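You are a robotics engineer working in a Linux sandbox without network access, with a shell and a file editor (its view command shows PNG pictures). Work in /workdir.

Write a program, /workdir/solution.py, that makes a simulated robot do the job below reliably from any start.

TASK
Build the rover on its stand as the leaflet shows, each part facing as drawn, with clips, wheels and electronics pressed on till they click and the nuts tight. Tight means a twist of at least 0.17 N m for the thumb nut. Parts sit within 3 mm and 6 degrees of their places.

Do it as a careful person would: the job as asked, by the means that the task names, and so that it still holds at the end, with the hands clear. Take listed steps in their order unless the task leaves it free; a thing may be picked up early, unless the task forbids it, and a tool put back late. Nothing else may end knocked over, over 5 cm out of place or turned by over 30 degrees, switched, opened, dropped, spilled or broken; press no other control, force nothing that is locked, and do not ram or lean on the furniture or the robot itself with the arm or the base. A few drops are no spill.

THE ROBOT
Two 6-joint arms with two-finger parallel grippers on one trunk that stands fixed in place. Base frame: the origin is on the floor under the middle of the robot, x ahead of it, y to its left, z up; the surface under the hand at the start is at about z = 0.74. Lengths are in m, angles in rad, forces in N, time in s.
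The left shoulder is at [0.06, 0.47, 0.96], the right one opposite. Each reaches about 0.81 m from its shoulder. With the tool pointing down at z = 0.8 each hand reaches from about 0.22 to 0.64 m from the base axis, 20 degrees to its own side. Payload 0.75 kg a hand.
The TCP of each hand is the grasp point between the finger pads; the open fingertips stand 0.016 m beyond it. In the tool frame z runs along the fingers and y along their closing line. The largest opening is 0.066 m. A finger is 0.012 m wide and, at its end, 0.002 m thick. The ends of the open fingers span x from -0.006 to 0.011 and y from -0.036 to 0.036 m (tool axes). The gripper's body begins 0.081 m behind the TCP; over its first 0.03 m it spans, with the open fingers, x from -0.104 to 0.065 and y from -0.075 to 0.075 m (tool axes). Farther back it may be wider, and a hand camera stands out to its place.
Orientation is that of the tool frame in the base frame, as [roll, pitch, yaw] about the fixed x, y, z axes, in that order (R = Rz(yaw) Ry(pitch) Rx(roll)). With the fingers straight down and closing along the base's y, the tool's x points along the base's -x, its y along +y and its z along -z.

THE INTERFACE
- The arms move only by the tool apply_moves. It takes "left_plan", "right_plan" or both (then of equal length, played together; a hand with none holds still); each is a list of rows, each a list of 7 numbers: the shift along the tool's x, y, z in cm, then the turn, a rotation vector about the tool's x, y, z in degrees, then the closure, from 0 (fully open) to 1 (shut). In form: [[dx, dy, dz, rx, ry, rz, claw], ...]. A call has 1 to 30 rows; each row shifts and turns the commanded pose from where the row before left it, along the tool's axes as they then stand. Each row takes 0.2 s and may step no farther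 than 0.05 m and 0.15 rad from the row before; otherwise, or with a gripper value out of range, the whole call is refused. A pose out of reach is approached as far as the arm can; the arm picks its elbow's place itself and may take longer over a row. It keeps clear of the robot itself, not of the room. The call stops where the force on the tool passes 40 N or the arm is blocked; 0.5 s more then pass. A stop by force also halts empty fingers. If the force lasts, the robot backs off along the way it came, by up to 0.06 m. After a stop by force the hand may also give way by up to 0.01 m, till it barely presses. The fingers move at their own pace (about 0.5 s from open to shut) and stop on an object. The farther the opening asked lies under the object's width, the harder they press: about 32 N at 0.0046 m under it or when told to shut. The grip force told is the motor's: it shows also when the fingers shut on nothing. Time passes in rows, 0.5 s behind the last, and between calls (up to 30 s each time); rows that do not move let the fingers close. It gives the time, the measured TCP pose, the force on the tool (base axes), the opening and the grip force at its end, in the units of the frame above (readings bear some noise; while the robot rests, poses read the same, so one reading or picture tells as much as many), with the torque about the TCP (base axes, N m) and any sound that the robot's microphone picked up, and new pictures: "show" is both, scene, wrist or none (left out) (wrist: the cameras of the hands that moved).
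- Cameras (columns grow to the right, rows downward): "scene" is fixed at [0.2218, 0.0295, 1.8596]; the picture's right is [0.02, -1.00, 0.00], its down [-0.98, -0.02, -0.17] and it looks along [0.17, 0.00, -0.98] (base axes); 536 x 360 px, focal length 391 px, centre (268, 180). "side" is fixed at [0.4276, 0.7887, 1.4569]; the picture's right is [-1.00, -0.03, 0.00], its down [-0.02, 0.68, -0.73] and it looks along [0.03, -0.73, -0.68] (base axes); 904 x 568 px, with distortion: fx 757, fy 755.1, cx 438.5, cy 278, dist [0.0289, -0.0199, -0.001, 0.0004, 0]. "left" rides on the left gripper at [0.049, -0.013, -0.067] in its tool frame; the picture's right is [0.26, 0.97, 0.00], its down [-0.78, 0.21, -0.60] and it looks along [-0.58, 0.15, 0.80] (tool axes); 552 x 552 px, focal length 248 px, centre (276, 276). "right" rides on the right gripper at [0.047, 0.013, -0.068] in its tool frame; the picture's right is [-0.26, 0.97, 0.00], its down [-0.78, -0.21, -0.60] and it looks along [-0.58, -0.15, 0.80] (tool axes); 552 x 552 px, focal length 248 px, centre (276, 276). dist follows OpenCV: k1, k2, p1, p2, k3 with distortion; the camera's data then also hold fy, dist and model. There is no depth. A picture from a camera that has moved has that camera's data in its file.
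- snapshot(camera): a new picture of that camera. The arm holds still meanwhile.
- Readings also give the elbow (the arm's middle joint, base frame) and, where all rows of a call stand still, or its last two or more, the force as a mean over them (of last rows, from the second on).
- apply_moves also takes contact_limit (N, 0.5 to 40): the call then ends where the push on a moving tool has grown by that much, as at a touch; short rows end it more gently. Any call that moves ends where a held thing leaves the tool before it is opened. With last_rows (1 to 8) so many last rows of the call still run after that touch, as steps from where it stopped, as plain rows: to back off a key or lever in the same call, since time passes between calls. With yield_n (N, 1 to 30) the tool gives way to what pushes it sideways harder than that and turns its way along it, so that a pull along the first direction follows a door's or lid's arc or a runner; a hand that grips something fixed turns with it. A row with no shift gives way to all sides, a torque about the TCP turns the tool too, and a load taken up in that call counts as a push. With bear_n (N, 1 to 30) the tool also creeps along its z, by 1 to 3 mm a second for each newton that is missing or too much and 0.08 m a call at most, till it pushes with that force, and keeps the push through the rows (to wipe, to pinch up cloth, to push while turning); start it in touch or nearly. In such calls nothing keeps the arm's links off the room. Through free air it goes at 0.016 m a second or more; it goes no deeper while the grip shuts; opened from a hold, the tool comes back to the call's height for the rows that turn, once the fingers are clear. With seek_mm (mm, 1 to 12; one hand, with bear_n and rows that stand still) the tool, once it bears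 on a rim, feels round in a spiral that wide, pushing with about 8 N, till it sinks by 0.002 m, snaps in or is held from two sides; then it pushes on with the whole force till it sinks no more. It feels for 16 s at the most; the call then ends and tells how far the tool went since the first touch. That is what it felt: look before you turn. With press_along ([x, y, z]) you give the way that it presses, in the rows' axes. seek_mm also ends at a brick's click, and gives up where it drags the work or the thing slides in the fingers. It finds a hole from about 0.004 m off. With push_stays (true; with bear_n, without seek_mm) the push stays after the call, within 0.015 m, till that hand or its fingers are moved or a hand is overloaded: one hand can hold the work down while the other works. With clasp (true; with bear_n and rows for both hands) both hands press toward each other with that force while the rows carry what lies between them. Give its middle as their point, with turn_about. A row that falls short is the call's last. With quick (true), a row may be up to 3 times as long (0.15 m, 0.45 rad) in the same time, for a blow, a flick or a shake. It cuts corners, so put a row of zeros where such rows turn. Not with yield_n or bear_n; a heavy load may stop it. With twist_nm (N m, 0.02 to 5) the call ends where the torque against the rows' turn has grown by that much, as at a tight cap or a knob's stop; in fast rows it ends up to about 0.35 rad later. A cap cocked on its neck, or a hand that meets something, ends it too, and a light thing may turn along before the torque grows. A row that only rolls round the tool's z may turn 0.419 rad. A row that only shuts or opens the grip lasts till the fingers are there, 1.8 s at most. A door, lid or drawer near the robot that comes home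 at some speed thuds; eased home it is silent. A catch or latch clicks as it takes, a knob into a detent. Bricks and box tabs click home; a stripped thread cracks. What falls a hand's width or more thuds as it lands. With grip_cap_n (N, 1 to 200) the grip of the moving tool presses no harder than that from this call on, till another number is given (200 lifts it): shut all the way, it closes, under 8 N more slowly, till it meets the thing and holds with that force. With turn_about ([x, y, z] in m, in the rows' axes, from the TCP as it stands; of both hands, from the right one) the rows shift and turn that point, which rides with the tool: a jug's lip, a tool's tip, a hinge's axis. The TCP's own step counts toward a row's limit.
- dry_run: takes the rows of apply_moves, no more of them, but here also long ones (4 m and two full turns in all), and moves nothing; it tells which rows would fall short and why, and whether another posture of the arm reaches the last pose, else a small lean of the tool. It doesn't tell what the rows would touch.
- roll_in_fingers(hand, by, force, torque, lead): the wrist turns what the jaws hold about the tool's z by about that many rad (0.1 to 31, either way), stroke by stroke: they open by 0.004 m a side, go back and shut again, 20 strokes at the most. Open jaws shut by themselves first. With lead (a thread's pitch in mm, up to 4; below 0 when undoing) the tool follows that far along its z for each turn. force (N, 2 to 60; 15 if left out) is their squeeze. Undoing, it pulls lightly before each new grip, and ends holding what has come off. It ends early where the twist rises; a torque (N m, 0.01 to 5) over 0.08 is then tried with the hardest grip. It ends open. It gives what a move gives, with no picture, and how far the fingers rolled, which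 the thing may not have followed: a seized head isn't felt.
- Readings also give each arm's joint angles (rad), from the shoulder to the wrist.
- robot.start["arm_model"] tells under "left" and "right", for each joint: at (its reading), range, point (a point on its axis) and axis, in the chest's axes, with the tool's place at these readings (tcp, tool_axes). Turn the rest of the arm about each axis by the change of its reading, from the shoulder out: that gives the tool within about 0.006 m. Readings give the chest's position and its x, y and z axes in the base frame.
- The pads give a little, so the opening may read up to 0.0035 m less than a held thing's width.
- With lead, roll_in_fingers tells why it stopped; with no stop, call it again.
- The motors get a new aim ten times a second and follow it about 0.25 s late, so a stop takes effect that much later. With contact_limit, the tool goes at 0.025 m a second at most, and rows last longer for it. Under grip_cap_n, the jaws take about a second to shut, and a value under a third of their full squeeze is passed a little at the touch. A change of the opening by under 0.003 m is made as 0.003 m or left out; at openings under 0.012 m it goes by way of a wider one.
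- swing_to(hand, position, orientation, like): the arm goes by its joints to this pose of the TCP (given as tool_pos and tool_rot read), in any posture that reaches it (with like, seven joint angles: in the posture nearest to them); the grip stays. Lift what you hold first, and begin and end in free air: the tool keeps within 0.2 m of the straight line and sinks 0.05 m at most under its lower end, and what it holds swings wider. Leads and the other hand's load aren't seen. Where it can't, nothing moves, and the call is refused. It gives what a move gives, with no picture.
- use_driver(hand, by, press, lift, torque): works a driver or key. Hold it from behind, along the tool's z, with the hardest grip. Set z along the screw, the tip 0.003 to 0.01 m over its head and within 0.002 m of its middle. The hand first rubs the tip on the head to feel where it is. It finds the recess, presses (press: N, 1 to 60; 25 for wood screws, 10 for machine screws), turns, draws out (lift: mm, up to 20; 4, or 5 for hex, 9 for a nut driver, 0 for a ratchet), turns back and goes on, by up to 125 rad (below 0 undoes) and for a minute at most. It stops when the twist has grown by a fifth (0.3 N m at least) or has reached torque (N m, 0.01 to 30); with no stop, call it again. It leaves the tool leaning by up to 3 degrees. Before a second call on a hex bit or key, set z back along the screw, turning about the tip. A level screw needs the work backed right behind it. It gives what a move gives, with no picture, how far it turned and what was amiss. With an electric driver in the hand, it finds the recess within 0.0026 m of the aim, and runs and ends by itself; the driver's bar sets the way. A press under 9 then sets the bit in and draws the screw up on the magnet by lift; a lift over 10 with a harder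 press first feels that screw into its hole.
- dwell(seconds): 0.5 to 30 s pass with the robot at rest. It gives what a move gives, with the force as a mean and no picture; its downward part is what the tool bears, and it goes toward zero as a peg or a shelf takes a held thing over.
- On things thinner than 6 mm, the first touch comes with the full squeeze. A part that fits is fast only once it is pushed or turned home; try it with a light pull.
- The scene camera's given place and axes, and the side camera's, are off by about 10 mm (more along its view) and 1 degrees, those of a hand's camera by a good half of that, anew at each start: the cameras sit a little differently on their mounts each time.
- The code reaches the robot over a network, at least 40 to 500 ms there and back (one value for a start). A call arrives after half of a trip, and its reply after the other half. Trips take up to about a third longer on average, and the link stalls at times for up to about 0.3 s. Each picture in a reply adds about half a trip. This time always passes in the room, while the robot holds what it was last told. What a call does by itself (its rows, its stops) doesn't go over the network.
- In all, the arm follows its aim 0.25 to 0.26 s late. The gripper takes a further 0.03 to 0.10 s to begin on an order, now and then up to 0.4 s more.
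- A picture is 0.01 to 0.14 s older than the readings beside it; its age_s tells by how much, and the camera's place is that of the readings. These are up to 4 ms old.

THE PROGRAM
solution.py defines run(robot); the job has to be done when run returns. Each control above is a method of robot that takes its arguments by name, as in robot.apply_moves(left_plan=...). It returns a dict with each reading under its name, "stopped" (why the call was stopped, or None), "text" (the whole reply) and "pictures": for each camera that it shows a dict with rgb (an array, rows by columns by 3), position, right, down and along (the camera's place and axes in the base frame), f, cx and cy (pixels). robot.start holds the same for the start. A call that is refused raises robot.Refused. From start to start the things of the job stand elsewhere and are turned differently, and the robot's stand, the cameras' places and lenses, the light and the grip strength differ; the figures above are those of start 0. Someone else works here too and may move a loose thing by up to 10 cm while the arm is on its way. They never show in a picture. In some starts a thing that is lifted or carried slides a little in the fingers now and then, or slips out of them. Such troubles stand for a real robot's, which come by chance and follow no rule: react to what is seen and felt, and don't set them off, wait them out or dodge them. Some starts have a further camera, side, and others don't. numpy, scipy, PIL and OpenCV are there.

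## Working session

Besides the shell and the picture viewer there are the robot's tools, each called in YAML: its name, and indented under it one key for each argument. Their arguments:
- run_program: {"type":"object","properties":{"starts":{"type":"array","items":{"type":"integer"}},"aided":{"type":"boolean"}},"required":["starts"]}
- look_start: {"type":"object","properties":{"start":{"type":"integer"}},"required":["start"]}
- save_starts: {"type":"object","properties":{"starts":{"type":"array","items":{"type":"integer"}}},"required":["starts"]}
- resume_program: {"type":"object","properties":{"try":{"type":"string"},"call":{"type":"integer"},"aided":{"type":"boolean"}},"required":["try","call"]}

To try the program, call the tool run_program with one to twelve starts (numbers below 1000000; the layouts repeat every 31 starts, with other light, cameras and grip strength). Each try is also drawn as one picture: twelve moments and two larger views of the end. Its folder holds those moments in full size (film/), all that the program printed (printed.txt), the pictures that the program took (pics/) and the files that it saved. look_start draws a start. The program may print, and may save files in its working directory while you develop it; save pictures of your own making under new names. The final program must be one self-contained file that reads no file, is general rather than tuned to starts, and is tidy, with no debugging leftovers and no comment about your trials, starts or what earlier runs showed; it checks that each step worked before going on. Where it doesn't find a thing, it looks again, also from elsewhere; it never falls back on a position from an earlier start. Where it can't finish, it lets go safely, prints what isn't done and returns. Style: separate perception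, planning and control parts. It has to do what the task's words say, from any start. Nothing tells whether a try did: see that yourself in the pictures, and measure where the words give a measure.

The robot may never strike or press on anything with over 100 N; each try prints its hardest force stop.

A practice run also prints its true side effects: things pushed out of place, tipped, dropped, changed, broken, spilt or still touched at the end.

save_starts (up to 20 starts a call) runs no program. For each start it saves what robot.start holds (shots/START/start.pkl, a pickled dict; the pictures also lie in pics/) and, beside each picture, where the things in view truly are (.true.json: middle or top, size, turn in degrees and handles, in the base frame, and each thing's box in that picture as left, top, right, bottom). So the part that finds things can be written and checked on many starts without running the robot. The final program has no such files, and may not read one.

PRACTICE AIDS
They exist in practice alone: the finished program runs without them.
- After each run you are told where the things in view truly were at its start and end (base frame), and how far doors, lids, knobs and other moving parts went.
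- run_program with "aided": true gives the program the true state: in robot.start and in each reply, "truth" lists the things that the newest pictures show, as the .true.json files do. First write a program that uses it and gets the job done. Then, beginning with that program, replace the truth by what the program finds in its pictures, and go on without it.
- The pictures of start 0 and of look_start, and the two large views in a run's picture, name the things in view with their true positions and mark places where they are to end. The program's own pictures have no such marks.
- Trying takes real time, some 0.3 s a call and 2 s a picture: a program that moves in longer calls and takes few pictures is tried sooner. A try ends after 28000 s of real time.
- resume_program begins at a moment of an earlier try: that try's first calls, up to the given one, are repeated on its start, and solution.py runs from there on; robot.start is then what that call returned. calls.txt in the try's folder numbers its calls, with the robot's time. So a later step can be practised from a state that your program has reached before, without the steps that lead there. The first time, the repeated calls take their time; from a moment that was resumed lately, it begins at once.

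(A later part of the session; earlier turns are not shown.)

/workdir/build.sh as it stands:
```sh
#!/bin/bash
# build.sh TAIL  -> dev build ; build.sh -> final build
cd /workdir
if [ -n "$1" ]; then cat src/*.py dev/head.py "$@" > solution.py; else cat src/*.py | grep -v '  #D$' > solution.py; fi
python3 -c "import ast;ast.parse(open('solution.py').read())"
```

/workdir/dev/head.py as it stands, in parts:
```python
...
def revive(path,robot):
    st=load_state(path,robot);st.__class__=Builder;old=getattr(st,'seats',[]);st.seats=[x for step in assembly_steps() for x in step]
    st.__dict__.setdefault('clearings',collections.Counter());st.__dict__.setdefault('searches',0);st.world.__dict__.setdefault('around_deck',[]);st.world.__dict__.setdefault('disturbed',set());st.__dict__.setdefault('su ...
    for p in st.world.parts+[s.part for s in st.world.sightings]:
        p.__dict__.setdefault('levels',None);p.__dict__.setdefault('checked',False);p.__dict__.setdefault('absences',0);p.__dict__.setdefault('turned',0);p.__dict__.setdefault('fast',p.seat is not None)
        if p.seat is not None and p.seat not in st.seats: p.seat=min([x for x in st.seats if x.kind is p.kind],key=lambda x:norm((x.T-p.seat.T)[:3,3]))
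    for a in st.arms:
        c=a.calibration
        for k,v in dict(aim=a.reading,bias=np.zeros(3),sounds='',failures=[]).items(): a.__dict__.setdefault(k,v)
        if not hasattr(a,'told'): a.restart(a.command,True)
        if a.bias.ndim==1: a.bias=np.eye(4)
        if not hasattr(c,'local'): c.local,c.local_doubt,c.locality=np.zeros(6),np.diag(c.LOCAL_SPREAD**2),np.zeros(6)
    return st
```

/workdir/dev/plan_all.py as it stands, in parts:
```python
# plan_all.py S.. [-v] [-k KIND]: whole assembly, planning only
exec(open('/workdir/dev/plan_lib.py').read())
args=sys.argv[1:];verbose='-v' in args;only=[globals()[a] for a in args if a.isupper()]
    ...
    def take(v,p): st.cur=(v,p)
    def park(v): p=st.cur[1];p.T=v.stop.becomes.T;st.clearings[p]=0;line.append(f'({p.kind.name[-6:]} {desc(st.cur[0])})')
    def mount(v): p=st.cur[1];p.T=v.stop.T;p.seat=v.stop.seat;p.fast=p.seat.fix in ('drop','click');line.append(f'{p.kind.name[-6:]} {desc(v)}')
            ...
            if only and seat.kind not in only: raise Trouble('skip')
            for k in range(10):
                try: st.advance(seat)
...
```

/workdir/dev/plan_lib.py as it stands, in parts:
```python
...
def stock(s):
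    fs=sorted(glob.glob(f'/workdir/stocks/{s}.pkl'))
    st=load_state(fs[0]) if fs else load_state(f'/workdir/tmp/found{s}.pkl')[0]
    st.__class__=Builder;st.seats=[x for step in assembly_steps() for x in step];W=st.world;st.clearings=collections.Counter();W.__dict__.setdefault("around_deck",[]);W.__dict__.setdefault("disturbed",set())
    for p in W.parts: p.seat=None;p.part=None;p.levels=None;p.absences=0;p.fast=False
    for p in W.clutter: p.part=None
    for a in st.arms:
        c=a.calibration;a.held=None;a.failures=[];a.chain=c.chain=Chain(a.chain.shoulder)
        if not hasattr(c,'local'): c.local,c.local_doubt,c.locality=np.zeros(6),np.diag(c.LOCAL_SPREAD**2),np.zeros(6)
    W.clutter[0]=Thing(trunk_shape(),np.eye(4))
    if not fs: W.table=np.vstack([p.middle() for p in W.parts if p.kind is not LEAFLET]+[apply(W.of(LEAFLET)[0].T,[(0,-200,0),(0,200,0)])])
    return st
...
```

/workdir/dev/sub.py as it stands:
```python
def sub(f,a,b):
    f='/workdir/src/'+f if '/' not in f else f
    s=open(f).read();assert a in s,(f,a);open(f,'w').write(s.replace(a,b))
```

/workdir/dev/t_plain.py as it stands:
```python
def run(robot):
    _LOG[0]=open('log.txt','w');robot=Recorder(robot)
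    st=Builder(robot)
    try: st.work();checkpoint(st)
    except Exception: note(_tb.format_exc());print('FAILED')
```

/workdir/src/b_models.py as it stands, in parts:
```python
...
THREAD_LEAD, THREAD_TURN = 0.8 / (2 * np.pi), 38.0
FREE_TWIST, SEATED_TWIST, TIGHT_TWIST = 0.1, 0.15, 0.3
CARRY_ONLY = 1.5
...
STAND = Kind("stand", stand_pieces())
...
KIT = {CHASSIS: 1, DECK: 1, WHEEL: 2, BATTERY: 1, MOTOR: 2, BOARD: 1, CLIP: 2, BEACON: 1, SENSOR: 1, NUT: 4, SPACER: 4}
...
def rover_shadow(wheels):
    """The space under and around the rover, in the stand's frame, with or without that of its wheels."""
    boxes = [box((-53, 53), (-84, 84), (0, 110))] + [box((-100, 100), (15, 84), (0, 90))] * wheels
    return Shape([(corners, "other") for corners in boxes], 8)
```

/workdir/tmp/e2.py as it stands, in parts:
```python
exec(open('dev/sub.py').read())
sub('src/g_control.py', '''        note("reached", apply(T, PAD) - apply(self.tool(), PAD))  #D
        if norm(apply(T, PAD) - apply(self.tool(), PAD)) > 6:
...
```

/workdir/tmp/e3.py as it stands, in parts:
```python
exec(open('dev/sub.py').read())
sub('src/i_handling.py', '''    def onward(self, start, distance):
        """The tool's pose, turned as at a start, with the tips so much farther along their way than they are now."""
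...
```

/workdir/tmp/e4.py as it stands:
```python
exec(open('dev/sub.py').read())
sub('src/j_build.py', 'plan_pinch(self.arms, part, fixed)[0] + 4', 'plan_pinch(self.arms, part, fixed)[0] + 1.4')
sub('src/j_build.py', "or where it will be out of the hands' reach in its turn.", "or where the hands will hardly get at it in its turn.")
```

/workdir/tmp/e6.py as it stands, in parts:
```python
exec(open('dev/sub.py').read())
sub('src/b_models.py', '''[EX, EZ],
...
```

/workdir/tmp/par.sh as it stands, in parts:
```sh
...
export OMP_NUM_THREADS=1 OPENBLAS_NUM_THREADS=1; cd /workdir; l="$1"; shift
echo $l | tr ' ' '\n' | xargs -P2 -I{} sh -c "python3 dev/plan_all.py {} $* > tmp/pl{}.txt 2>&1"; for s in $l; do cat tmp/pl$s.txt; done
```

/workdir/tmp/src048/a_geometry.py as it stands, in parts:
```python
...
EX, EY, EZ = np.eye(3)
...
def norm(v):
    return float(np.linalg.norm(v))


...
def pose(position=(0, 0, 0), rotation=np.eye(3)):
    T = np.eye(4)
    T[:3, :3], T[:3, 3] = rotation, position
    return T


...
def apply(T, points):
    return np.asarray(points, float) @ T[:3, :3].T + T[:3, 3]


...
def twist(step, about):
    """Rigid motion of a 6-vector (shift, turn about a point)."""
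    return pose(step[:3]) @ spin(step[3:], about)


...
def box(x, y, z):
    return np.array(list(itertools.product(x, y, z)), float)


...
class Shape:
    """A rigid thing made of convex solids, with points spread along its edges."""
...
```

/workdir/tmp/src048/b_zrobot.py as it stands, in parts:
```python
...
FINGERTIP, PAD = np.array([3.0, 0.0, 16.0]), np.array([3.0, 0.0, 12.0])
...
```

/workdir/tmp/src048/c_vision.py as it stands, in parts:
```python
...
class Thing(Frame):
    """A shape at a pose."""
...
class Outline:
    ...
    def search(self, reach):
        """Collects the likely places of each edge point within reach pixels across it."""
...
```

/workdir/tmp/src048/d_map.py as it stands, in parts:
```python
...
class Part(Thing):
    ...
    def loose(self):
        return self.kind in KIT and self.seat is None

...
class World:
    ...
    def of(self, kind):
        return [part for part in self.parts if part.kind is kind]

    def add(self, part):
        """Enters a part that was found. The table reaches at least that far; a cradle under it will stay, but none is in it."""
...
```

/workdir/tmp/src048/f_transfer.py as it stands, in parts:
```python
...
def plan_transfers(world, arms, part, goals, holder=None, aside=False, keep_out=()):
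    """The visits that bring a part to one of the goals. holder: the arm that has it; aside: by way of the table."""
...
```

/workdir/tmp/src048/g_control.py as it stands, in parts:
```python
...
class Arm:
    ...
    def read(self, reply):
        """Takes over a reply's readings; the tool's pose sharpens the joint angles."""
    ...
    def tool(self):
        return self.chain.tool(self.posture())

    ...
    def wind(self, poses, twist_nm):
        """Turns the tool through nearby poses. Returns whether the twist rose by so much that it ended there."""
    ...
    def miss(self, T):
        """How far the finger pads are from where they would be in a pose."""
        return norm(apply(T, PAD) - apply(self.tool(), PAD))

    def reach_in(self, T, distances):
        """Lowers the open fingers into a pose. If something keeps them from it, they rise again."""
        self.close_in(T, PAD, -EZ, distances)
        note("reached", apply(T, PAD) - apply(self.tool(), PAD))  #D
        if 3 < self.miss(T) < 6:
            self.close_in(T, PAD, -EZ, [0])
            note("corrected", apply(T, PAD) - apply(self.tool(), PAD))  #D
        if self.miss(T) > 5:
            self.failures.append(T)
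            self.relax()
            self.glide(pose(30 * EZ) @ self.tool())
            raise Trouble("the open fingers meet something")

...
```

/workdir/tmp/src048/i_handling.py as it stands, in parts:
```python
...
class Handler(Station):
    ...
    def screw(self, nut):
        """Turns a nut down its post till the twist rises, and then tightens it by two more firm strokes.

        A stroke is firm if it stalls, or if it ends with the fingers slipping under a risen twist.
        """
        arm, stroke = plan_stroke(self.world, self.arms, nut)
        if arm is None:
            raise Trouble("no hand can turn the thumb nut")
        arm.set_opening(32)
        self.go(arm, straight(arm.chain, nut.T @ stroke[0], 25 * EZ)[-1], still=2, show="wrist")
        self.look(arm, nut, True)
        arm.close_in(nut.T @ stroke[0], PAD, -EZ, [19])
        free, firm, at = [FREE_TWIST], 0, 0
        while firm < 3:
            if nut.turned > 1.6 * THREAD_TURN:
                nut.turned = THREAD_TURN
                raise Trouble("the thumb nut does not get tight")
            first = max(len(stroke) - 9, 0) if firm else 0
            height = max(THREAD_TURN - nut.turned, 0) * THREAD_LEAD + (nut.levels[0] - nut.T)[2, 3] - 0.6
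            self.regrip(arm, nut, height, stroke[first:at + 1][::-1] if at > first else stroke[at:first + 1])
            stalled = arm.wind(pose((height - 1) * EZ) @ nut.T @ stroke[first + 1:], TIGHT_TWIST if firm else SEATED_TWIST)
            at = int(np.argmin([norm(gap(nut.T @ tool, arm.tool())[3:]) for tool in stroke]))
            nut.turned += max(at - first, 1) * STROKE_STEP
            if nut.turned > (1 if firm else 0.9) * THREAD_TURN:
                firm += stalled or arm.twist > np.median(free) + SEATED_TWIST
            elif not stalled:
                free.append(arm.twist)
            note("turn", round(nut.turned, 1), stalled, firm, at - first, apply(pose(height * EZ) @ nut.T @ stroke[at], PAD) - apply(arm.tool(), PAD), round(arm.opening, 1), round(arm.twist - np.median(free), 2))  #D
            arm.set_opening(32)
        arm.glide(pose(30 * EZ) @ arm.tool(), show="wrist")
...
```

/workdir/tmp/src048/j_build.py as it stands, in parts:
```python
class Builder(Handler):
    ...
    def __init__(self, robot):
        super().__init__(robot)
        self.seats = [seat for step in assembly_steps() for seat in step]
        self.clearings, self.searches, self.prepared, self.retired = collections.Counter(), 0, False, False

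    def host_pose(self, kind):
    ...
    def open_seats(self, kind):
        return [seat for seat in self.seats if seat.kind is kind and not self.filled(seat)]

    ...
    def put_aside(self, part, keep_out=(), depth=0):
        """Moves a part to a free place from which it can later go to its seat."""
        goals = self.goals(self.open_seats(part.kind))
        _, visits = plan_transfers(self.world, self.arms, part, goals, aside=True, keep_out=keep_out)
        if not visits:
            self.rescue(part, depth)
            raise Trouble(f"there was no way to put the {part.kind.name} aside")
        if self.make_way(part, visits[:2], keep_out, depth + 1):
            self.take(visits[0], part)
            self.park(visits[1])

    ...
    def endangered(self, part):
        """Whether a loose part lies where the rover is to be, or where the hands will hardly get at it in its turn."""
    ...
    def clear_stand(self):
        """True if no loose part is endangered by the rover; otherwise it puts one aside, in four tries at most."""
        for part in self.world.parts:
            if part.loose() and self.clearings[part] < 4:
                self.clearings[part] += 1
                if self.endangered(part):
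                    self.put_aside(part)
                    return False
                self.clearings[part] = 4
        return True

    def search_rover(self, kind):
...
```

```bash
cd /workdir && grep  "\] plan \|TROUBLE" runs/048_start409/log.txt | cut -c1-260 | head -14; echo; for s in 403 410 417 418 421 423 425 427 431 432 433; do echo -n "$s: "; grep -h "\] turn\|\] stroke" runs/048_start$s/log.txt | awk '$4=="stroke"{printf " | %s%s ", $7,$8} $4=="turn" && $5>36.5{printf "%s%s%s(%d) ", $5, ($6=="True"?"!":""), "f"$7, $NF*100}' | cut -c1-420; echo; done
```

```text
[47 200s cpu44] plan clip 8.1 | l w27 [379. 108. 748.] tilt 0  | l w27 [395. 370. 748.] tilt 0  | l w27 [395. 370. 748.] tilt 45  | l w27 [505.  62. 801.] tilt 45 
[62 238s cpu47] plan spacer 6.5 | l w12 [636. 129. 761.] tilt 25  | l w12 [455. 345. 761.] tilt 25  | l w12 [455. 345. 761.] tilt 10  | l w12 [410. 138. 804.] tilt 10 
[78 283s cpu48] plan beacon 7.7 | l w21 [392.  48. 751.] tilt 6  | l w21 [363. 143. 751.] tilt 6  | l w21 [363. 143. 751.] tilt 45  | l w21 [444. 100. 838.] tilt 45 
[93 319s cpu50] plan beacon 7.7 | l w21 [362. 144. 751.] tilt 6  | l w21 [363. 143. 751.] tilt 6  | l w21 [363. 143. 751.] tilt 45  | l w21 [444. 100. 838.] tilt 45 
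[107 348s cpu51] plan beacon 7.7 | l w21 [366. 141. 751.] tilt 6  | l w21 [363. 143. 751.] tilt 6  | l w21 [363. 143. 751.] tilt 45  | l w21 [444. 100. 838.] tilt 45 
[121 377s cpu52] plan beacon 7.7 | l w21 [359. 144. 751.] tilt 6  | l w21 [363. 143. 751.] tilt 6  | l w21 [363. 143. 751.] tilt 45  | l w21 [444. 100. 838.] tilt 45 
[135 406s cpu53] plan beacon 7.7 | l w21 [362. 143. 751.] tilt 6  | l w21 [363. 143. 751.] tilt 6  | l w21 [363. 143. 751.] tilt 45  | l w21 [444. 100. 838.] tilt 45 
[149 435s cpu55] plan beacon 7.7 | l w21 [362. 144. 751.] tilt 7  | l w21 [363. 143. 751.] tilt 6  | l w21 [363. 143. 751.] tilt 45  | l w21 [445. 100. 838.] tilt 45 
[163 464s cpu56] plan beacon 7.7 | l w21 [361. 144. 751.] tilt 6  | l w21 [363. 143. 751.] tilt 6  | l w21 [363. 143. 751.] tilt 45  | l w21 [444. 100. 838.] tilt 45 
[177 493s cpu57] plan beacon 7.7 | l w21 [364. 142. 751.] tilt 6  | l w21 [363. 143. 751.] tilt 6  | l w21 [363. 143. 751.] tilt 45  | l w21 [444. 100. 838.] tilt 45 
[191 520s cpu58] plan beacon 7.7 | l w21 [363. 143. 751.] tilt 6  | l w21 [363. 143. 751.] tilt 6  | l w21 [363. 143. 751.] tilt 45  | l w21 [444. 100. 838.] tilt 45 
[205 549s cpu60] plan beacon 7.7 | l w21 [361. 144. 751.] tilt 7  | l w21 [363. 143. 751.] tilt 6  | l w21 [363. 143. 751.] tilt 45  | l w21 [445. 100. 838.] tilt 45 
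[219 578s cpu61] plan beacon 7.7 | l w21 [362. 144. 751.] tilt 6  | l w21 [363. 143. 751.] tilt 6  | l w21 [363. 143. 751.] tilt 45  | l w21 [444. 100. 838.] tilt 45 
[233 607s cpu62] plan beacon 7.7 | l w21 [364. 143. 751.] tilt 6  | l w21 [363. 143. 751.] tilt 6  | l w21 [363. 143. 751.] tilt 45  | l w21 [444. 100. 838.] tilt 45 

403:  | 6,35) 37.0f0(-4) 37.7f0(7) 38.4f1(22) 39.1f1(8) 39.8f1(6) 40.5f1(8) 41.2f1(4) 41.9f1(2) 42.6f1(3) 43.3f1(2) 44.0f1(12) 44.7f1(4) 45.4f1(3) 46.1f1(11) 46.8f1(6) 47.5f1(8) 48.2f1(5) 48.9f1(8) 49.6f1(9) 50.3f1(9) 51.0f1(13) 51.7f1(8) 52.4f1(5) 53.1f1(12) 53.8f1(10) 54.5f1(9) 54.6!f2(-4) 55.3f3(16)  | 15,30) 37.1f0(-2) 38.5!f1(-12) 39.7f2(26) 40.8f3(16)  | 26,0) 38.0!f1(-15) 39.1f1(12) 39.4!f2(-8) 40.5f2(12) 41.6f2(12

410:  | 13,35) 36.9f0(3) 38.4!f1(-28) 39.5f2(33) 40.6f3(28)  | 9,35) 36.9f0(2) 38.0f0(5) 39.1f1(37) 40.2f2(31) 41.3f3(31)  | 26,0) 38.3!f1(-12) 39.4f1(7) 40.5f1(6) 41.2!f2(0) 42.3f2(10) 42.6!f3(-4)  | 26,0) 38.3!f1(-8) 39.4f2(22) 40.5f3(20) 

417:  | 26,5) 38.0!f1(-8) 38.4!f2(-4) 39.5f3(22)  | 14,30)  | 15,35) 37.3f0(2) 38.5!f1(-6) 39.7f2(15) 40.8f2(12) 41.9f3(15)  | 26,0) 38.4f1(16) 39.5f2(28) 40.6f3(24)  | 26,0) 38.4f1(20) 39.5f2(16) 39.9!f3(-12) 

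418:  | 14,35) 38.1f1(20) 39.2f2(28) 40.4f3(28)  | 25,5) 36.9f0(2) 38.1!f1(-11) 38.4!f2(-15) 38.7!f3(-6)  | 26,0)  | 26,0) 38.0!f1(-12) 38.5!f2(-16) 38.7!f3(-8)  | 26,0) 38.4f0(5) 38.8!f1(-15) 39.2!f2(-9) 40.2!f3(-13) 

421:  | 14,30) 38.1f0(11) 39.9f0(13) 40.5!f1(-26) 41.6f2(32) 42.7f3(26)  | 23,5) 36.9f0(-4) 38.1!f1(-15) 39.2f1(4) 40.4f1(5) 41.5f1(4) 42.6f1(6) 43.7f1(7) 44.8f1(8) 45.9f1(14) 47.1f1(12) 48.2f1(11) 48.5!f2(1) 49.6f2(10) 49.8!f3(-6)  | 26,0) 38.0!f1(-11) 38.4!f2(-8) 38.8!f3(-7)  | 26,0) 38.3!f1(-19) 39.4f1(15) 40.5f1(11) 40.8!f2(-7) 41.9f3(17) 

423:  | 14,30) 37.8!f1(2) 39.0f2(32) 40.1f3(36)  | 24,5) 38.5f0(13) 38.7!f1(-23) 39.1!f2(-2) 39.5!f3(-16)  | 26,0) 38.0!f1(-12) 38.5!f2(-4) 39.1!f3(-10)  | 26,0) 38.4f0(5) 38.7!f1(-10) 39.8f1(12) 40.9f1(5) 41.7!f2(-8) 42.9f2(0) 43.1!f3(-4) 

425:  | 25,5) 36.9f0(0)  | 26,5) 37.0!f1(-15) 38.1f2(22) 39.2f3(24)  | 15,30) 37.1f0(5) 38.5!f1(4) 39.7f2(32) 40.8f3(32)  | 26,0) 38.1!f1(-20) 39.2f1(12) 40.4f1(9) 41.5f1(3) 42.6f1(6) 43.1!f2(-6) 43.7!f3(-14)  | 26,0) 38.4f0(5) 38.5!f1(-14) 39.7f2(22) 40.8f3(26) 

427:  | 6,35)  | 6,35) 37.0f0(-1) 37.7f0(4) 38.4f1(30) 39.1f1(7) 39.8f2(16) 40.5f2(12) 41.2f3(20)  | 8,35) 37.1f0(-2) 38.1f0(9) 38.7!f1(-28) 39.7f2(19) 40.6f3(17)  | 26,0) 38.1!f1(-16) 39.2f2(30) 40.4f3(20)  | 26,0) 38.4f1(18) 39.5f1(9) 40.6f1(6) 40.9!f2(-11) 42.0f2(8) 42.3!f3(-2) 

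431:  | 14,35) 38.1f0(12) 39.9f1(28) 41.1f2(32) 42.2f3(31)  | 9,35) 36.9f0(0) 38.0f0(5) 39.1!f1(2) 40.2f1(9) 41.3f1(3) 42.4f1(3) 43.6f1(7) 44.7f1(12) 45.8f1(10) 46.9f1(9) 48.0f1(12) 49.1f1(12) 50.3f1(11) 51.4f1(14) 52.5f1(12) 53.6f1(13) 54.7f1(12) 55.9f2(17) 57.0f3(19)  | 26,0) 37.8!f1(-6)  | 26,0) 38.1!f1(-25) 38.4!f2(-11) 39.5f2(10) 40.6f2(6) 41.1!f3(-15)  | 26,0) 38.3!f1(-8) 39.4f1(15) 40.5f2(18) 40.6!f3(-6) 

432:  | 13,30) 36.9f0(-2) 38.4!f1(-28) 39.5f2(20) 40.6f3(20)  | 8,35) 37.1f0(-2) 38.1f0(8) 38.8!f1(-31) 39.8f2(23) 40.8f3(18)  | 26,0) 38.1!f1(-6) 38.7!f2(-5) 38.8!f3(-2)  | 26,0) 38.3!f1(-15) 39.4f1(10) 40.5f1(10) 41.6f1(0) 41.9!f2(-8) 42.2!f3(-8) 

433:  | 14,30) 37.0!f1(-11) 38.1f2(19) 39.2f3(26)  | 20,10) 37.1f0(-1) 39.8f1(19) 40.9f2(24) 41.1!f3(-11)  | 26,0) 38.1!f1(-18) 39.2f2(31) 39.4!f3(-8)  | 26,0) 38.4f0(12) 38.5!f1(-18) 39.7f2(32) 40.8f3(30) 
```

```bash
cd /workdir && for s in 417 418 431; do grep -h -B9 -A1 "TROUBLE the open fingers" runs/048_start$s/log.txt | grep -v "opening" | sed 's/observe.*local/obs/' | cut -c1-170; echo; done; grep -h -B7 "TROUBLE the thumb nut is not" runs/048_start42[57]/log.txt runs/048_start431/log.txt | sed 's/observe.*local/obs/' | cut -c1-170;  grep -n "def unsafe" -A10 src/d_map.py; grep -n "def rover_shadow" -A10 src/*.py
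```

```text
[786 1970s cpu127] obs [-0.17  0.06 -1.15 -0.09 -0.55 -1.  ]
[788 1973s cpu127] reached [-0.03 -0.58  2.49]
[790 1978s cpu127] turn 23.6 False 0 13 [-0.01  1.94  3.7 ] 22.2 0.0
[792 1984s cpu128] obs [-0.24 -0.01 -1.48 -0.95 -1.16 -1.72]
[794 1987s cpu128] reached [1.66 0.78 2.77]
[795 1989s cpu128] corrected [-2.64 -1.84 -7.83]
[797 1992s cpu128] TROUBLE the open fingers meet something
[797 1992s cpu128] stroke 1.05 ('right', 15, 35)

[834 2068s cpu115] obs [ 0.58  0.56  1.05 -4.17 -1.17 -0.73]
[836 2071s cpu115] reached [ 0.57  0.57 -0.25]
[838 2079s cpu115] turn 14.0 False 0 25 [ 0.22 -1.81 -0.  ] 22.7 0.0
[840 2087s cpu115] obs [ 0.34  0.45  1.1  -4.9  -1.38 -1.43]
[842 2090s cpu115] reached [-1.05  2.    2.87]
[843 2091s cpu115] corrected [-0.95 -4.13 -4.23]
[845 2095s cpu115] TROUBLE the open fingers meet something
[845 2095s cpu116] stroke 0.53 ('right', 26, 0)

[1059 2531s cpu122] obs [ 1.15 -1.28  1.13 -1.39 -1.05  1.74]
[1061 2534s cpu122] reached [0.68 0.37 0.56]
[1063 2542s cpu122] STOPPED right stopped in row 22 (right hand): the torque grew by the amount asked; the commanded pose is now the measured one
[1064 2543s cpu122] turn 37.8 True 1 21 [-0.78 -0.71  1.19] 22.4 -0.06
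[1066 2547s cpu122] obs [ 1.   -0.07  0.93 -1.   -0.12 -0.11]
[1070 2552s cpu122] reached [1.63 1.25 2.48]
[1071 2554s cpu122] corrected [-1.71 -3.17 -3.62]
[1073 2557s cpu122] TROUBLE the open fingers meet something
[1074 2558s cpu123] stroke 0.53 ('right', 26, 0)

[615 1476s cpu108] obs [ 0.11 -0.85 -1.13 -1.19 -0.82  0.57]
[616 1477s cpu108] obs [ 0.31 -0.77 -0.87 -0.96  0.15  0.84]
[616 1477s cpu108] misfit thumb nut 1 0.74 [ 0.18 -1.16 -1.18  0.17  0.44 -0.  ]
[616 1477s cpu108] checkpoint 14
[616 1477s cpu108] plan thumb nut 3.8 | r w24 [ 557. -179.  740.] tilt 20  | r w24 [494.  -9. 829.] tilt 20 
[617 1478s cpu108] opening 35 35.7 0.0
[619 1484s cpu108] pinpoint thumb nut 0.06 0.6
[619 1484s cpu108] TROUBLE the thumb nut is not where it was
--
[846 1759s cpu102] opening 0 22.5 30.5
[847 1762s cpu102] turn 35.6 False 0 5 [ 0.08  0.6  -0.72] 22.5 -0.02
[848 1763s cpu102] opening 32 32.3 0.2
[849 1766s cpu102] obs [-0.45 -0.46 -1.42  1.9  -0.97 -0.13]
[851 1768s cpu102] reached [-1.92 -2.2  -2.14]
[852 1769s cpu102] corrected [-2.55 -3.34  1.5 ]
[853 1771s cpu102] opening 0 31.1 31.2
[853 1771s cpu102] TROUBLE the thumb nut is not properly between the fingers
--
[1124 2652s cpu125] obs [ 0.12 -0.92  0.81  0.43  0.49 -2.3 ]
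[1125 2658s cpu125] obs [-0.45 -0.67 -0.18 -1.4   1.08 -0.71]
[1125 2658s cpu125] misfit thumb nut 3 0.73 [-0.06  0.86 -0.11 -1.33  1.27  0.  ]
[1125 2658s cpu125] checkpoint 16
[1125 2658s cpu126] plan thumb nut 4.0 | l w24 [403.  80. 740.] tilt 5  | l w24 [402.  37. 830.] tilt 5 
[1126 2660s cpu126] opening 35 34.8 0.0
[1128 2669s cpu126] pinpoint thumb nut 0.05 0.6
[1128 2669s cpu126] TROUBLE the thumb nut is not where it was
211:    def unsafe(self):
212-        """Where nothing should be put down: around the rover, and where the deck's rest may lie hidden."""
213-        return [Thing(rover_shadow(True), self.of(STAND)[0].T)] + self.around_deck * (not self.of(DECK_REST))
214-
215-    def remove(self, part):
216-        self.parts.remove(part)
217-        self.disturbed.add(part.kind)
218-
219-    def moved(self, part, T):
220-        """Gives a part a new pose; its earlier sightings stay with the old one."""
221-        ghost = copy.copy(part)
src/b_models.py:273:def rover_shadow(wheels):
src/b_models.py-274-    """The space under and around the rover, in the stand's frame, with or without that of its wheels."""
src/b_models.py-275-    boxes = [box((-53, 53), (-84, 84), (0, 110))] + [box((-100, 100), (15, 84), (0, 90))] * wheels
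src/b_models.py-276-    return Shape([(corners, "other") for corners in boxes], 8)
```

```bash
cd /workdir && grep -h -B1 "\] corrected" runs/048_start*/log.txt | python3 -c "
import sys,re,numpy as np
R=[];C=[]
for l in sys.stdin:
    m=re.search(r'(reached|corrected) \[(.*?)\]',l)
    if m: (R if m.group(1)=='reached' else C).append([float(x) for x in m.group(2).split()])
R=np.array(R);C=np.array(C);n=lambda X:np.linalg.norm(X,axis=1)
for name,m in (('too low',R[:,2]>1),('too high',R[:,2]<-1),('lateral',abs(R[:,2])<=1)):
    print(name,m.sum(),'before',n(R[m]).mean().round(1),'after',np.sort(n(C[m])).round(1))
m=R[:,2]<-1
print(np.c_[R[m],C[m]].round(1))
"
```

```text
too low 35 before 3.6 after [0.3 0.4 0.5 0.6 0.7 0.8 0.9 1.  1.1 1.1 1.1 1.2 1.2 1.2 1.3 1.3 1.3 1.3
 1.5 1.6 1.8 2.  2.  2.2 2.4 2.5 2.5 3.1 3.3 4.  4.  4.1 5.1 6.  8.5]
too high 18 before 3.6 after [0.6 0.7 0.8 1.3 1.3 1.4 1.5 1.6 1.6 1.7 1.8 1.9 2.3 2.5 2.8 3.5 4.2 4.5]
lateral 2 before 3.8 after [1.5 3.9]
[[-1.9 -0.4 -2.8 -1.  -0.2 -0.8]
 [-2.   1.3 -2.6 -0.5  0.4 -1.3]
 [-0.8  1.8 -2.7  0.6 -1.2  1.8]
 [-1.8  0.  -2.4 -0.7 -0.3  0.4]
 [-1.4  1.8 -3.3 -1.  -0.5 -0.7]
 [-0.9 -0.2 -3.4 -0.5 -0.1 -0.5]
 [-0.1  1.3 -4.1 -0.5 -1.5  3.9]
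 [ 0.1 -0.3 -3.3 -0.2 -0.3 -1.9]
 [-1.4 -1.  -3.1  0.2  1.  -2.6]
 [-0.3 -1.  -4.5 -1.3  1.  -0.8]
 [-1.4  1.3 -2.6  1.  -0.3  1.4]
 [-1.8  1.8 -2.9  0.2 -1.2  1. ]
 [-1.6  0.  -3.  -0.5 -1.   1. ]
 [ 0.1  0.8 -3.  -1.1  0.9 -2.1]
 [-1.9 -2.2 -2.1 -2.6 -3.3  1.5]
 [-0.4 -0.3 -3.2 -0.8 -0.4 -3.4]
 [-1.6  0.6 -3.5  0.2 -1.2  1.1]
 [-1.3  0.9 -3.   0.2 -0.4  0.4]]
```

```bash
cd /workdir && cat > tmp/e7.py <<'E'
exec(open('dev/sub.py').read())
sub('src/g_control.py', '''        """How far the finger pads are from where they would be in a pose."""
        return norm(apply(T, PAD) - apply(self.tool(), PAD))
''', '''        """The way from the finger pads to where they would be in a pose."""
        return apply(T, PAD) - apply(self.tool(), PAD)
''')
sub('src/g_control.py', '''        if 3 < self.miss(T) < 6:
''', '''        if -6 < self.miss(T)[2] < -3:
''')
sub('src/g_control.py', '''        if self.miss(T) > 5:
''', '''        if norm(self.miss(T)) > 6:
''')
sub('src/i_handling.py', '''            stalled = arm.wind(pose((height - 1) * EZ) @ nut.T @ stroke[first + 1:], TIGHT_TWIST if firm else SEATED_TWIST)
''', '''            twist_nm = np.interp(nut.turned - THREAD_TURN, (0, 4), TIGHT_TWISTS) if firm else SEATED_TWIST
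            stalled = arm.wind(pose((height - 1) * EZ) @ nut.T @ stroke[first + 1:], float(twist_nm))
''')
sub('src/i_handling.py', '''        A stroke is firm if it stalls, or if it ends with the fingers slipping under a risen twist.
''', '''        A stroke is firm if it stalls, or if it ends with the fingers slipping under a risen twist. The longer they
        slip without stalling, the weaker their grip must be, and the less is asked of it.
''')
sub('src/b_models.py', 'FREE_TWIST, SEATED_TWIST, TIGHT_TWIST = 0.1, 0.15, 0.3', 'FREE_TWIST, SEATED_TWIST, TIGHT_TWISTS = 0.1, 0.15, (0.3, 0.19)')
E
python3 tmp/e7.py; sed -n 150,260p src/d_map.py; cat src/h_job.py
```

```text
        def fit(T, shift, turn, reach):
            thing = Thing(self.shape, tool @ T)
            ties = [Tie(thing, shift, np.array(turn) * DEG, at=tool @ pose(PAD))]
            return Fit([(picture, thing)], ties, others).run(reach, 500).outlines[0]

        firm, slipped = fit(self.anchor, 0.3, 0.4, 3), fit(self.anchor, (3, 0.5, 3), (1.5, 8, 1.5), 10)
        if max(firm.quality(), slipped.quality()) < 0.4:
            tries = [pose(shift) @ spin(angle * DEG * EY, PAD) @ self.anchor
                     for angle in (-24, -12, 0, 12, 24) for shift in (0 * EZ, 5 * EZ)]
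            slipped = max([slipped] + [fit(T, (4, 0.5, 4), (2, 8, 2), 12) for T in tries], key=Outline.quality)
        outline = slipped if slipped.outdoes(firm) else firm
        self.T = inv(tool) @ outline.thing.T
        if outline is slipped:
            note("SLIP", gap(self.anchor, self.T) * [1, 1, 1, 57, 57, 57], round(firm.quality(), 2), round(outline.quality(), 2), round(firm.support().sum()), round(outline.support().sum()))  #D
            self.anchor = self.T
        note("load", self.kind.name, round(outline.quality(), 2), gap(self.anchor, self.T) * [1, 1, 1, 57, 57, 57], "free", gap(self.anchor, inv(tool) @ slipped.thing.T) * [1, 1, 1, 57, 57, 57], round(slipped.quality(), 2))  #D
        picture.riders.append(Thing(self.body, inv(picture.calibration.mount()) @ self.T))
        return outline.quality()


class Sighting:
    """Where one picture shows a part, relative to the camera."""

    def __init__(self, outline, part):
        picture = outline.picture
        self.calibration, self.reading, self.part = picture.calibration, picture.reading, part
        self.seen, information = outline.evidence()
        ray = inv(self.seen)[:3, 3] - part.shape.centre
        extent = np.ptp(picture.project(outline.points()), axis=0).mean() + 1
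        floor = np.diag(np.repeat([0.2 + 0.001 * norm(ray), 0.2 * DEG + 0.3 / extent], 3) ** 2)
        floor[:3, :3] += np.outer(ray, ray) * (0.5 / extent + 0.01 * (part.kind is WHEEL)) ** 2
        if part.kind.axle is not None:
            floor[3:, 3:] += 1e4 * np.outer(part.kind.axle, part.kind.axle)
        self.information = soften(information, floor)

    def repeated_by(self, picture, within=0.15):
        return picture.calibration is self.calibration and np.abs(picture.reading - self.reading).max() < within


class World:
    """What stands where, as far as the pictures have told."""

    def __init__(self, calibrations):
        self.calibrations, self.sightings = calibrations, []
        self.parts, self.clutter, self.table = [], [Thing(trunk_shape(), np.eye(4))], np.zeros((0, 3))
        self.around_deck, self.disturbed = [], set()

    def of(self, kind):
        return [part for part in self.parts if part.kind is kind]

    def add(self, part):
        """Enters a part that was found. The table reaches at least that far; a cradle under it will stay, but none is in it."""
        self.parts.append(part)
        self.clutter[1:] = [cradle for cradle in self.clutter[1:] if clearance(cradle, part.solid()) > -4]
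        self.table = np.vstack([self.table, part.middle()])
        footing = pose((*part.T[:2, 3], TABLE_Z), rot(np.arctan2(part.T[1, 0], part.T[0, 0]) * EZ))
        if part.kind.cradle and abs(part.T[2, 3] - part.kind.perches[0][2, 3]) < 2.5:
            self.clutter.append(Thing(part.kind.cradle, footing))
        if part.kind is DECK and not self.around_deck:
            self.around_deck.append(Thing(Shape([(slab(100, 130, 60, (0, 15)), "wood")], 8), footing))

    def unsafe(self):
        """Where nothing should be put down: around the rover, and where the deck's rest may lie hidden."""
        return [Thing(rover_shadow(True), self.of(STAND)[0].T)] + self.around_deck * (not self.of(DECK_REST))

    def remove(self, part):
        self.parts.remove(part)
        self.disturbed.add(part.kind)

    def moved(self, part, T):
        """Gives a part a new pose; its earlier sightings stay with the old one."""
        ghost = copy.copy(part)
        for sighting in self.sightings:
            sighting.part = ghost if sighting.part is part else sighting.part
        part.T, part.absences = T, 0

    def obstacles(self, without=None, clutter=True):
        return [part.solid() for part in self.parts if part is not without] + self.clutter * clutter

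    def register(self, picture, reach=4, parts=None, slack=1.0):
        """Sets a picture's camera by the known parts in it, and notes where it shows them. Returns their qualities."""
        parts = [part for part in (self.parts if parts is None else parts)
                 if picture.share_seen(part) > 0.15 and norm(part.middle() - picture.T[:3, 3]) < 12 * part.shape.radius + 200]
        stand_ins = [Thing(part.shape, part.T) for part in parts]
        ties = [Tie(picture, 2 * slack, 0.4 * DEG * slack)] + [Tie(thing, slack, slack * DEG) for thing in stand_ins]
        others = [part for part in self.parts if part not in parts]
        fit = Fit([(picture, thing) for thing in stand_ins], ties, others).run(reach, 400)
        qualities = {}
        for part, outline in zip(parts, fit.outlines):
            if outline.weight.sum() > 6:
                qualities[part] = outline.quality()
                if qualities[part] > 0.4:
                    self.sightings = [s for s in self.sightings if not (s.part is part and s.repeated_by(picture))]
                    self.sightings.append(Sighting(outline, part))
                    part.absences = 0
                elif qualities[part] < 0.2 and outline.weight.sum() > 15:
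                    part.absences += 1
        return qualities

    def observe(self, picture, focus, thorough):
        """Corrects the arm's pose by a picture, going mainly by one part; if thorough, also the whole map."""
        qualities = self.register(picture)
        if thorough:
            self.adjust(1)
        sightings = [sighting for sighting in self.sightings if sighting.reading is picture.reading]
        if qualities.get(focus, 0) <= 0.4:
            sightings += [sighting for sighting in self.sightings if sighting.part is focus and sighting.repeated_by(picture, 0.25)]
        doubt = np.diag(np.repeat([0.5, 0.5 * DEG], 3) ** 2)
        picture.calibration.localise(picture.reading, [
            (-slope[:, :6], weights if part is focus else soften(weights, doubt), miss)
            for part, slope, weights, miss in self.terms(sightings, 6.0)])


# ======================================================================================
# The job
# ======================================================================================

class Station:
    """Both arms and their map: looking and getting about."""

    MOST_SURVEYS = 15

    def __init__(self, robot):
        self.robot = robot
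        self.arms = [Arm(robot, hand) for hand in HANDS]
        self.world, self.surveys = World([arm.calibration for arm in self.arms]), 0

    def router(self, arm):
        return Router(arm.chain, arm.bodies(), Room(self.world.obstacles()))

    def go(self, arm, q, **options):
        """Takes an arm to a posture by a free way, after sending the other one home. A hemmed-in hand steps aside first."""
        for other in self.arms:
            if other is not arm and np.abs(other.posture() - other.home).max() > 0.2 and q is not arm.home:
                self.go(other, other.home)
        router = self.router(arm)
        legs = router.route(arm.posture(), q)
        if legs is None and router.headroom(arm.tool(), 0 * EZ) < 3:
            arm.glide(pose(router.sidestep(arm.tool())) @ arm.tool())
            legs = router.route(arm.posture(), q)
        if legs is None:
            raise Trouble("no free way")
        if not arm.travel(legs, **options):
            raise Trouble("the arm was stopped on its way")

    def view(self, arm, target, distance, direction=-EZ, roll=None):
        """A picture of a point from about that far and that direction, or None if there is no such place."""
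        router, cramped = self.router(arm), arm.closure and not arm.held and distance > 170
        for way in (distance, max(distance, 190)):
            for q in viewpoints(arm.chain, arm.calibration.mount(), target, way, direction, arm.posture(), roll)[:60]:
                if router.margin([q], 25) >= 25:
                    self.go(arm, q, **({} if cramped else {"still": 2, "show": "wrist"}))
                    if cramped:
                        arm.set_opening(OPENING, show="wrist")
                    return arm.picture()
        return None

    def look(self, arm, focus=None, thorough=False):
        """Updates what the hand holds and where the arm is from a new picture. Returns it and the parts' qualities."""
        picture = arm.picture()
        if arm.held:
            arm.held.absences = (arm.held.absences + 1) * (arm.held.follow(picture, self.world.parts) < 0.22)
            if arm.held.absences: note_look(self, arm, picture, focus); note("LOAD UNSEEN")  #D
            if arm.slipped() or arm.held.absences > 1:
                raise Trouble(f"the {arm.held.kind.name} has slipped")
        qualities = self.world.observe(picture, focus, thorough)
        note_look(self, arm, picture, focus)  #D
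        return picture, qualities

    def overview(self, by_hand):
        """Pictures of the whole table, from the fixed cameras or from high up with the hands' ones."""
        if by_hand:
            views = [self.view(arm, np.array([520, 0, TABLE_Z]), 480, unit(0.45 * EX - EZ)) for arm in self.arms]
            return [picture for picture in views if picture]
        for arm in self.arms:
            arm.swing(arm.home)
        cameras = [name for name in ("scene", "side") if name in self.robot.start["pictures"]]
        return [Picture(self.robot.snapshot(camera=name)["pictures"][name]) for name in cameras]

    def get_bearings(self, by_hand):
        """Finds the leaflet and the stand, and calibrates both arms on the stand."""
        pictures = self.overview(by_hand)
        leaflet = self.world.of(LEAFLET)[0] if self.world.of(LEAFLET) else find_leaflet(pictures)
        stand = leaflet and find_stand(pictures, [leaflet])
        if not stand:
            raise Trouble("the leaflet and the stand are not to be seen")
        note("leaflet", leaflet.T[:3, 3], "stand", stand.T[:3, 3])  #D
        self.world.parts = [leaflet, stand]
        self.world.table = np.vstack([stand.middle(), apply(leaflet.T, [(0, -200, 0), (0, 200, 0)])])
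        for arm in self.arms:
            outward = unit((stand.middle() - arm.chain.shoulder) * [1, 1, 0])
            aside = np.cross(EZ, outward)
            views = [(260, 0.3, 0, 0), (230, 0.4, 0.5, 1.3), (230, 0.4, -0.5, -1.3), (230, 1.0, 0, 0), (220, 0.7, 0, 2.6)]
            pictures = [self.view(arm, stand.middle(), distance, unit(out * outward + side * aside - EZ), roll)
                        for distance, out, side, roll in views]
            pictures = [picture for picture in pictures if picture]
            arm.calibration.find_fingers(pictures)
            for picture in pictures:
                picture.screen()
                quality = follow_up(picture, stand, 80, [leaflet])
                note("stand view", round(quality, 2), gap(picture.T, arm.calibration.camera(picture.reading)))  #D
                if quality > 0.4:
                    self.world.register(picture, 2, [stand])
                    self.world.adjust(5)
            if sum(sighting.calibration is arm.calibration for sighting in self.world.sightings) < 2:
                self.world.sightings = []
                raise Trouble("the stand is not where it seemed to be")

    def survey(self, round_number):
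        """Pictures of the whole table; later rounds look from nearer and from other sides, and never from the same places."""
        xs, ys, distance = ((290, 450, 600, 720), (70, 270, 470), 290)
        if round_number:
            xs, ys, distance = ((270, 400, 530, 660), (30 + 40 * round_number, 220, 380, 540), 215)
        pictures, shift = [], rot(2.4 * self.surveys * EZ) @ EX * 45 * (self.surveys > 2)
        self.surveys += 1
        for arm in self.arms[::-1]:
            side = np.sign(arm.chain.shoulder[1])
            for row, y in enumerate(ys):
                for x in xs[::(-1) ** row]:
                    direction = unit([0.35 * bool(round_number), (0, 0.35, -0.35)[round_number] * side, -1])
                    pictures.append(self.view(arm, shift + [x, y * side, TABLE_Z], distance, direction))
        return [picture for picture in pictures if picture]

    def missing(self):
        """How many parts and holders of each kind are not on the map, the large ones first."""
        counts = {kind: KIT.get(kind, 1) - len(self.world.of(kind)) - sum(arm.holds(kind) for arm in self.arms)
                  for kind in sorted([*KIT, *HOLDERS], key=lambda kind: -kind.shape.radius)}
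        return {kind: count for kind, count in counts.items() if count > 0}

    def take_stock(self, needed, rounds=(0, 1, 2)):
        """Looks over the table till all parts of the needed kinds are on the map."""
        for round_number in rounds:
            if not set(needed) & set(self.missing()) or self.surveys >= self.MOST_SURVEYS:
                return
            finder = Finder(self.world, self.survey(round_number))
            finder.tighten(reach=6)
            for kind, count in self.missing().items():
                if finder.find(kind, count) and kind in (CHASSIS, DECK, MOTOR):
                    finder.tighten()
            finder.tighten()

    def nearest_arm(self, point):
        return min(self.arms, key=lambda arm: norm(point - arm.chain.shoulder) + 500 * bool(arm.held))

    def search_around(self, spot, doubted=None):
        """Looks around a place from several sides, and enters what is missing from the map there.

        A doubted part stays on the map only if two of the pictures show it.
        """
        arm, target = self.nearest_arm(spot), np.array([*spot[:2], TABLE_Z])
        outward = unit((target - arm.chain.shoulder) * [1, 1, 0])
        shifts = [70 * rot(a * DEG * EZ) @ outward for a in (0, 120, 240)]
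        pictures = [self.view(arm, target + shift, 225, unit(0.45 * outward - shift / 200 - EZ)) for shift in shifts]
        finder = Finder(self.world, [picture for picture in pictures + [self.view(arm, target, 180)] if picture])
        finder.tighten()
        readings = [sighting.reading for sighting in self.world.sightings if sighting.part is doubted]
        if doubted and sum(picture.reading is reading for picture in finder.pictures for reading in readings) < 2:
            self.world.remove(doubted)
        for kind, count in self.missing().items():
            finder.find(kind, count)
        finder.tighten()

    def check_sides(self, wheel):
        """Looks at a wheel's sides till it is clear which one has the spokes."""
        near, votes = self.nearest_arm(wheel.middle()), 0.0
        sides = sorted((k * wheel.T[:3, 0] * [1, 1, 0] for k in SIDES), key=lambda side: side @ (near.chain.shoulder - wheel.middle()))
        for arm, side in itertools.product(sorted(self.arms, key=lambda arm: arm is not near), sides):
            picture = abs(votes) < 0.9 and self.view(arm, wheel.middle(), 180, unit(side - EZ))
            if picture and self.world.observe(picture, wheel, True).get(wheel, 0) > 0.4:
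                votes += spoked_side(wheel, picture)
        if votes < 0:
            self.world.moved(wheel, wheel.T @ spin(np.pi * EZ))
        wheel.checked = True

    def update_map(self):
        """Finds again the parts that are not fast and that pictures no longer show in their places. Checks loose wheels."""
        for part in list(self.world.parts):
            if part.kind in KIT and not part.fast and part.absences >= 3:
                self.search_around(part.middle(), part)
        for wheel in self.world.of(WHEEL):
            if wheel.loose() and not wheel.checked:
                self.check_sides(wheel)
```

```bash
cd /workdir && cat > tmp/e8.py <<'E'
exec(open('dev/sub.py').read())
sub('src/j_build.py', '''        """True if no loose part is endangered by the rover; otherwise it puts one aside, in four tries at most."""
        for part in self.world.parts:
            if part.loose() and self.clearings[part] < 4:
                self.clearings[part] += 1
                if self.endangered(part):
                    self.put_aside(part)
                    return False
                self.clearings[part] = 4
        return True
''', '''        """True if no loose part is endangered by the rover; otherwise it puts one aside, with a few tries to spare."""
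        for part in self.world.parts:
            if part.loose() and part not in self.safe and self.clearings[part.kind] < KIT[part.kind] + 3:
                if self.endangered(part):
                    self.clearings[part.kind] += 1
                    self.put_aside(part)
                    return False
                self.safe.add(part)
        return True
''')
sub('src/j_build.py', '''        self.clearings, self.searches, self.prepared, self.retired = collections.Counter(), 0, False, False
''', '''        self.safe, self.clearings = set(), collections.Counter()
        self.searches, self.prepared, self.retired = 0, False, False
''')
sub('src/j_build.py', '''        """Moves a part to a free place from which it can later go to its seat."""
        goals = self.goals(self.open_seats(part.kind))
        _, visits = plan_transfers(self.world, self.arms, part, goals, aside=True, keep_out=keep_out)
        if not visits:
''', '''        """Moves a part to a free place from which it can later go to its seat; well away from the rover if there is room."""
        goals, stand = self.goals(self.open_seats(part.kind)), self.world.of(STAND)[0]
        for margin in (40, 0):
            shadow = Thing(rover_shadow(True, margin), stand.T)
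            _, visits = plan_transfers(self.world, self.arms, part, goals, aside=True, keep_out=[shadow, *keep_out])
            if visits and not visits[1].blockers:
                break
        if not visits:
''')
sub('src/b_models.py', '''def rover_shadow(wheels):
    """The space under and around the rover, in the stand's frame, with or without that of its wheels."""
    boxes = [box((-53, 53), (-84, 84), (0, 110))] + [box((-100, 100), (15, 84), (0, 90))] * wheels
    return Shape([(corners, "other") for corners in boxes], 8)''', '''def rover_shadow(wheels, margin=0):
    """The space under and around the rover, in the stand's frame, with or without that of its wheels."""
    spans = [(53 + margin, -84 - margin, 110)] + [(100 + margin, 15 - margin, 90)] * wheels
    return Shape([(box((-side, side), (front, 84 + margin), (0, top)), "other") for side, front, top in spans], 8)''')
sub('dev/head.py', "st.__dict__.setdefault('clearings',collections.Counter());", "st.__dict__.setdefault('clearings',collections.Counter());st.__dict__.setdefault('safe',set());")
sub('dev/plan_lib.py', "st.clearings=collections.Counter();", "st.clearings=collections.Counter();st.safe=set();")
s=open('dev/plan_all.py').read().replace('st.clearings[p]=0','st.safe.discard(p)').replace('range(10)','range(20)');open('dev/plan_all.py','w').write(s)
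E
python3 tmp/e8.py; grep -n -B1 "def rover_shadow" src/b_models.py; ./build.sh dev/t_plain.py; cp runs/048_start409/state47.pkl stocks/106.pkl 2>/dev/null || ls runs/048_start409/state* | head -3; time tmp/par.sh "106 $(seq -s' ' 0 30)" > tmp/par_all.txt; grep -B1 -A2 "FAIL\|trouble\|Error" tmp/par_all.txt | cut -c1-220 | head -40; grep "transfers" tmp/par_all.txt | awk '{print $1}' | tr '\n' ' '; head -2 tmp/par_all.txt | cut -c1-300
```

```text
272-
273:def rover_shadow(wheels, margin=0):
runs/048_start409/state107.pkl
runs/048_start409/state121.pkl
runs/048_start409/state135.pkl
  File "head", line 68, in load_state
FileNotFoundError: [Errno 2] No such file or directory: '/workdir/tmp/found106.pkl'
===== 0 stand [528. 102.] missing ['thumb nut']
  34 transfers 28s: (attery lw38t15), (sensor rw45t50), (spacer lw12t25), (mb nut lw24t35), (clip lw27t0), (clip lw27t0), (sq lw55t10 4.2), (wheel rw26t0), (sq lw55t40 6.0), (r deck rw10t26), (st l6), (mb nut rw24t5), (s
34 37 37 32 30 31 34 34 33 31 32 34 32 34 33 32 30 36 31 30 34 34 30 33 37 31 34 32 32 33 35 Traceback (most recent call last):
  File "/workdir/dev/plan_all.py", line 7, in <module>
real	7m27.328s
user	14m3.908s
sys	0m20.854s
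```

```bash
cd /workdir && ./build.sh dev/t_plain.py; rm -rf tmp/src049; cp -r src tmp/src049; python3 -c "
import ast;ast.parse(open('solution.py').read())"
```

```text
(no output)
```

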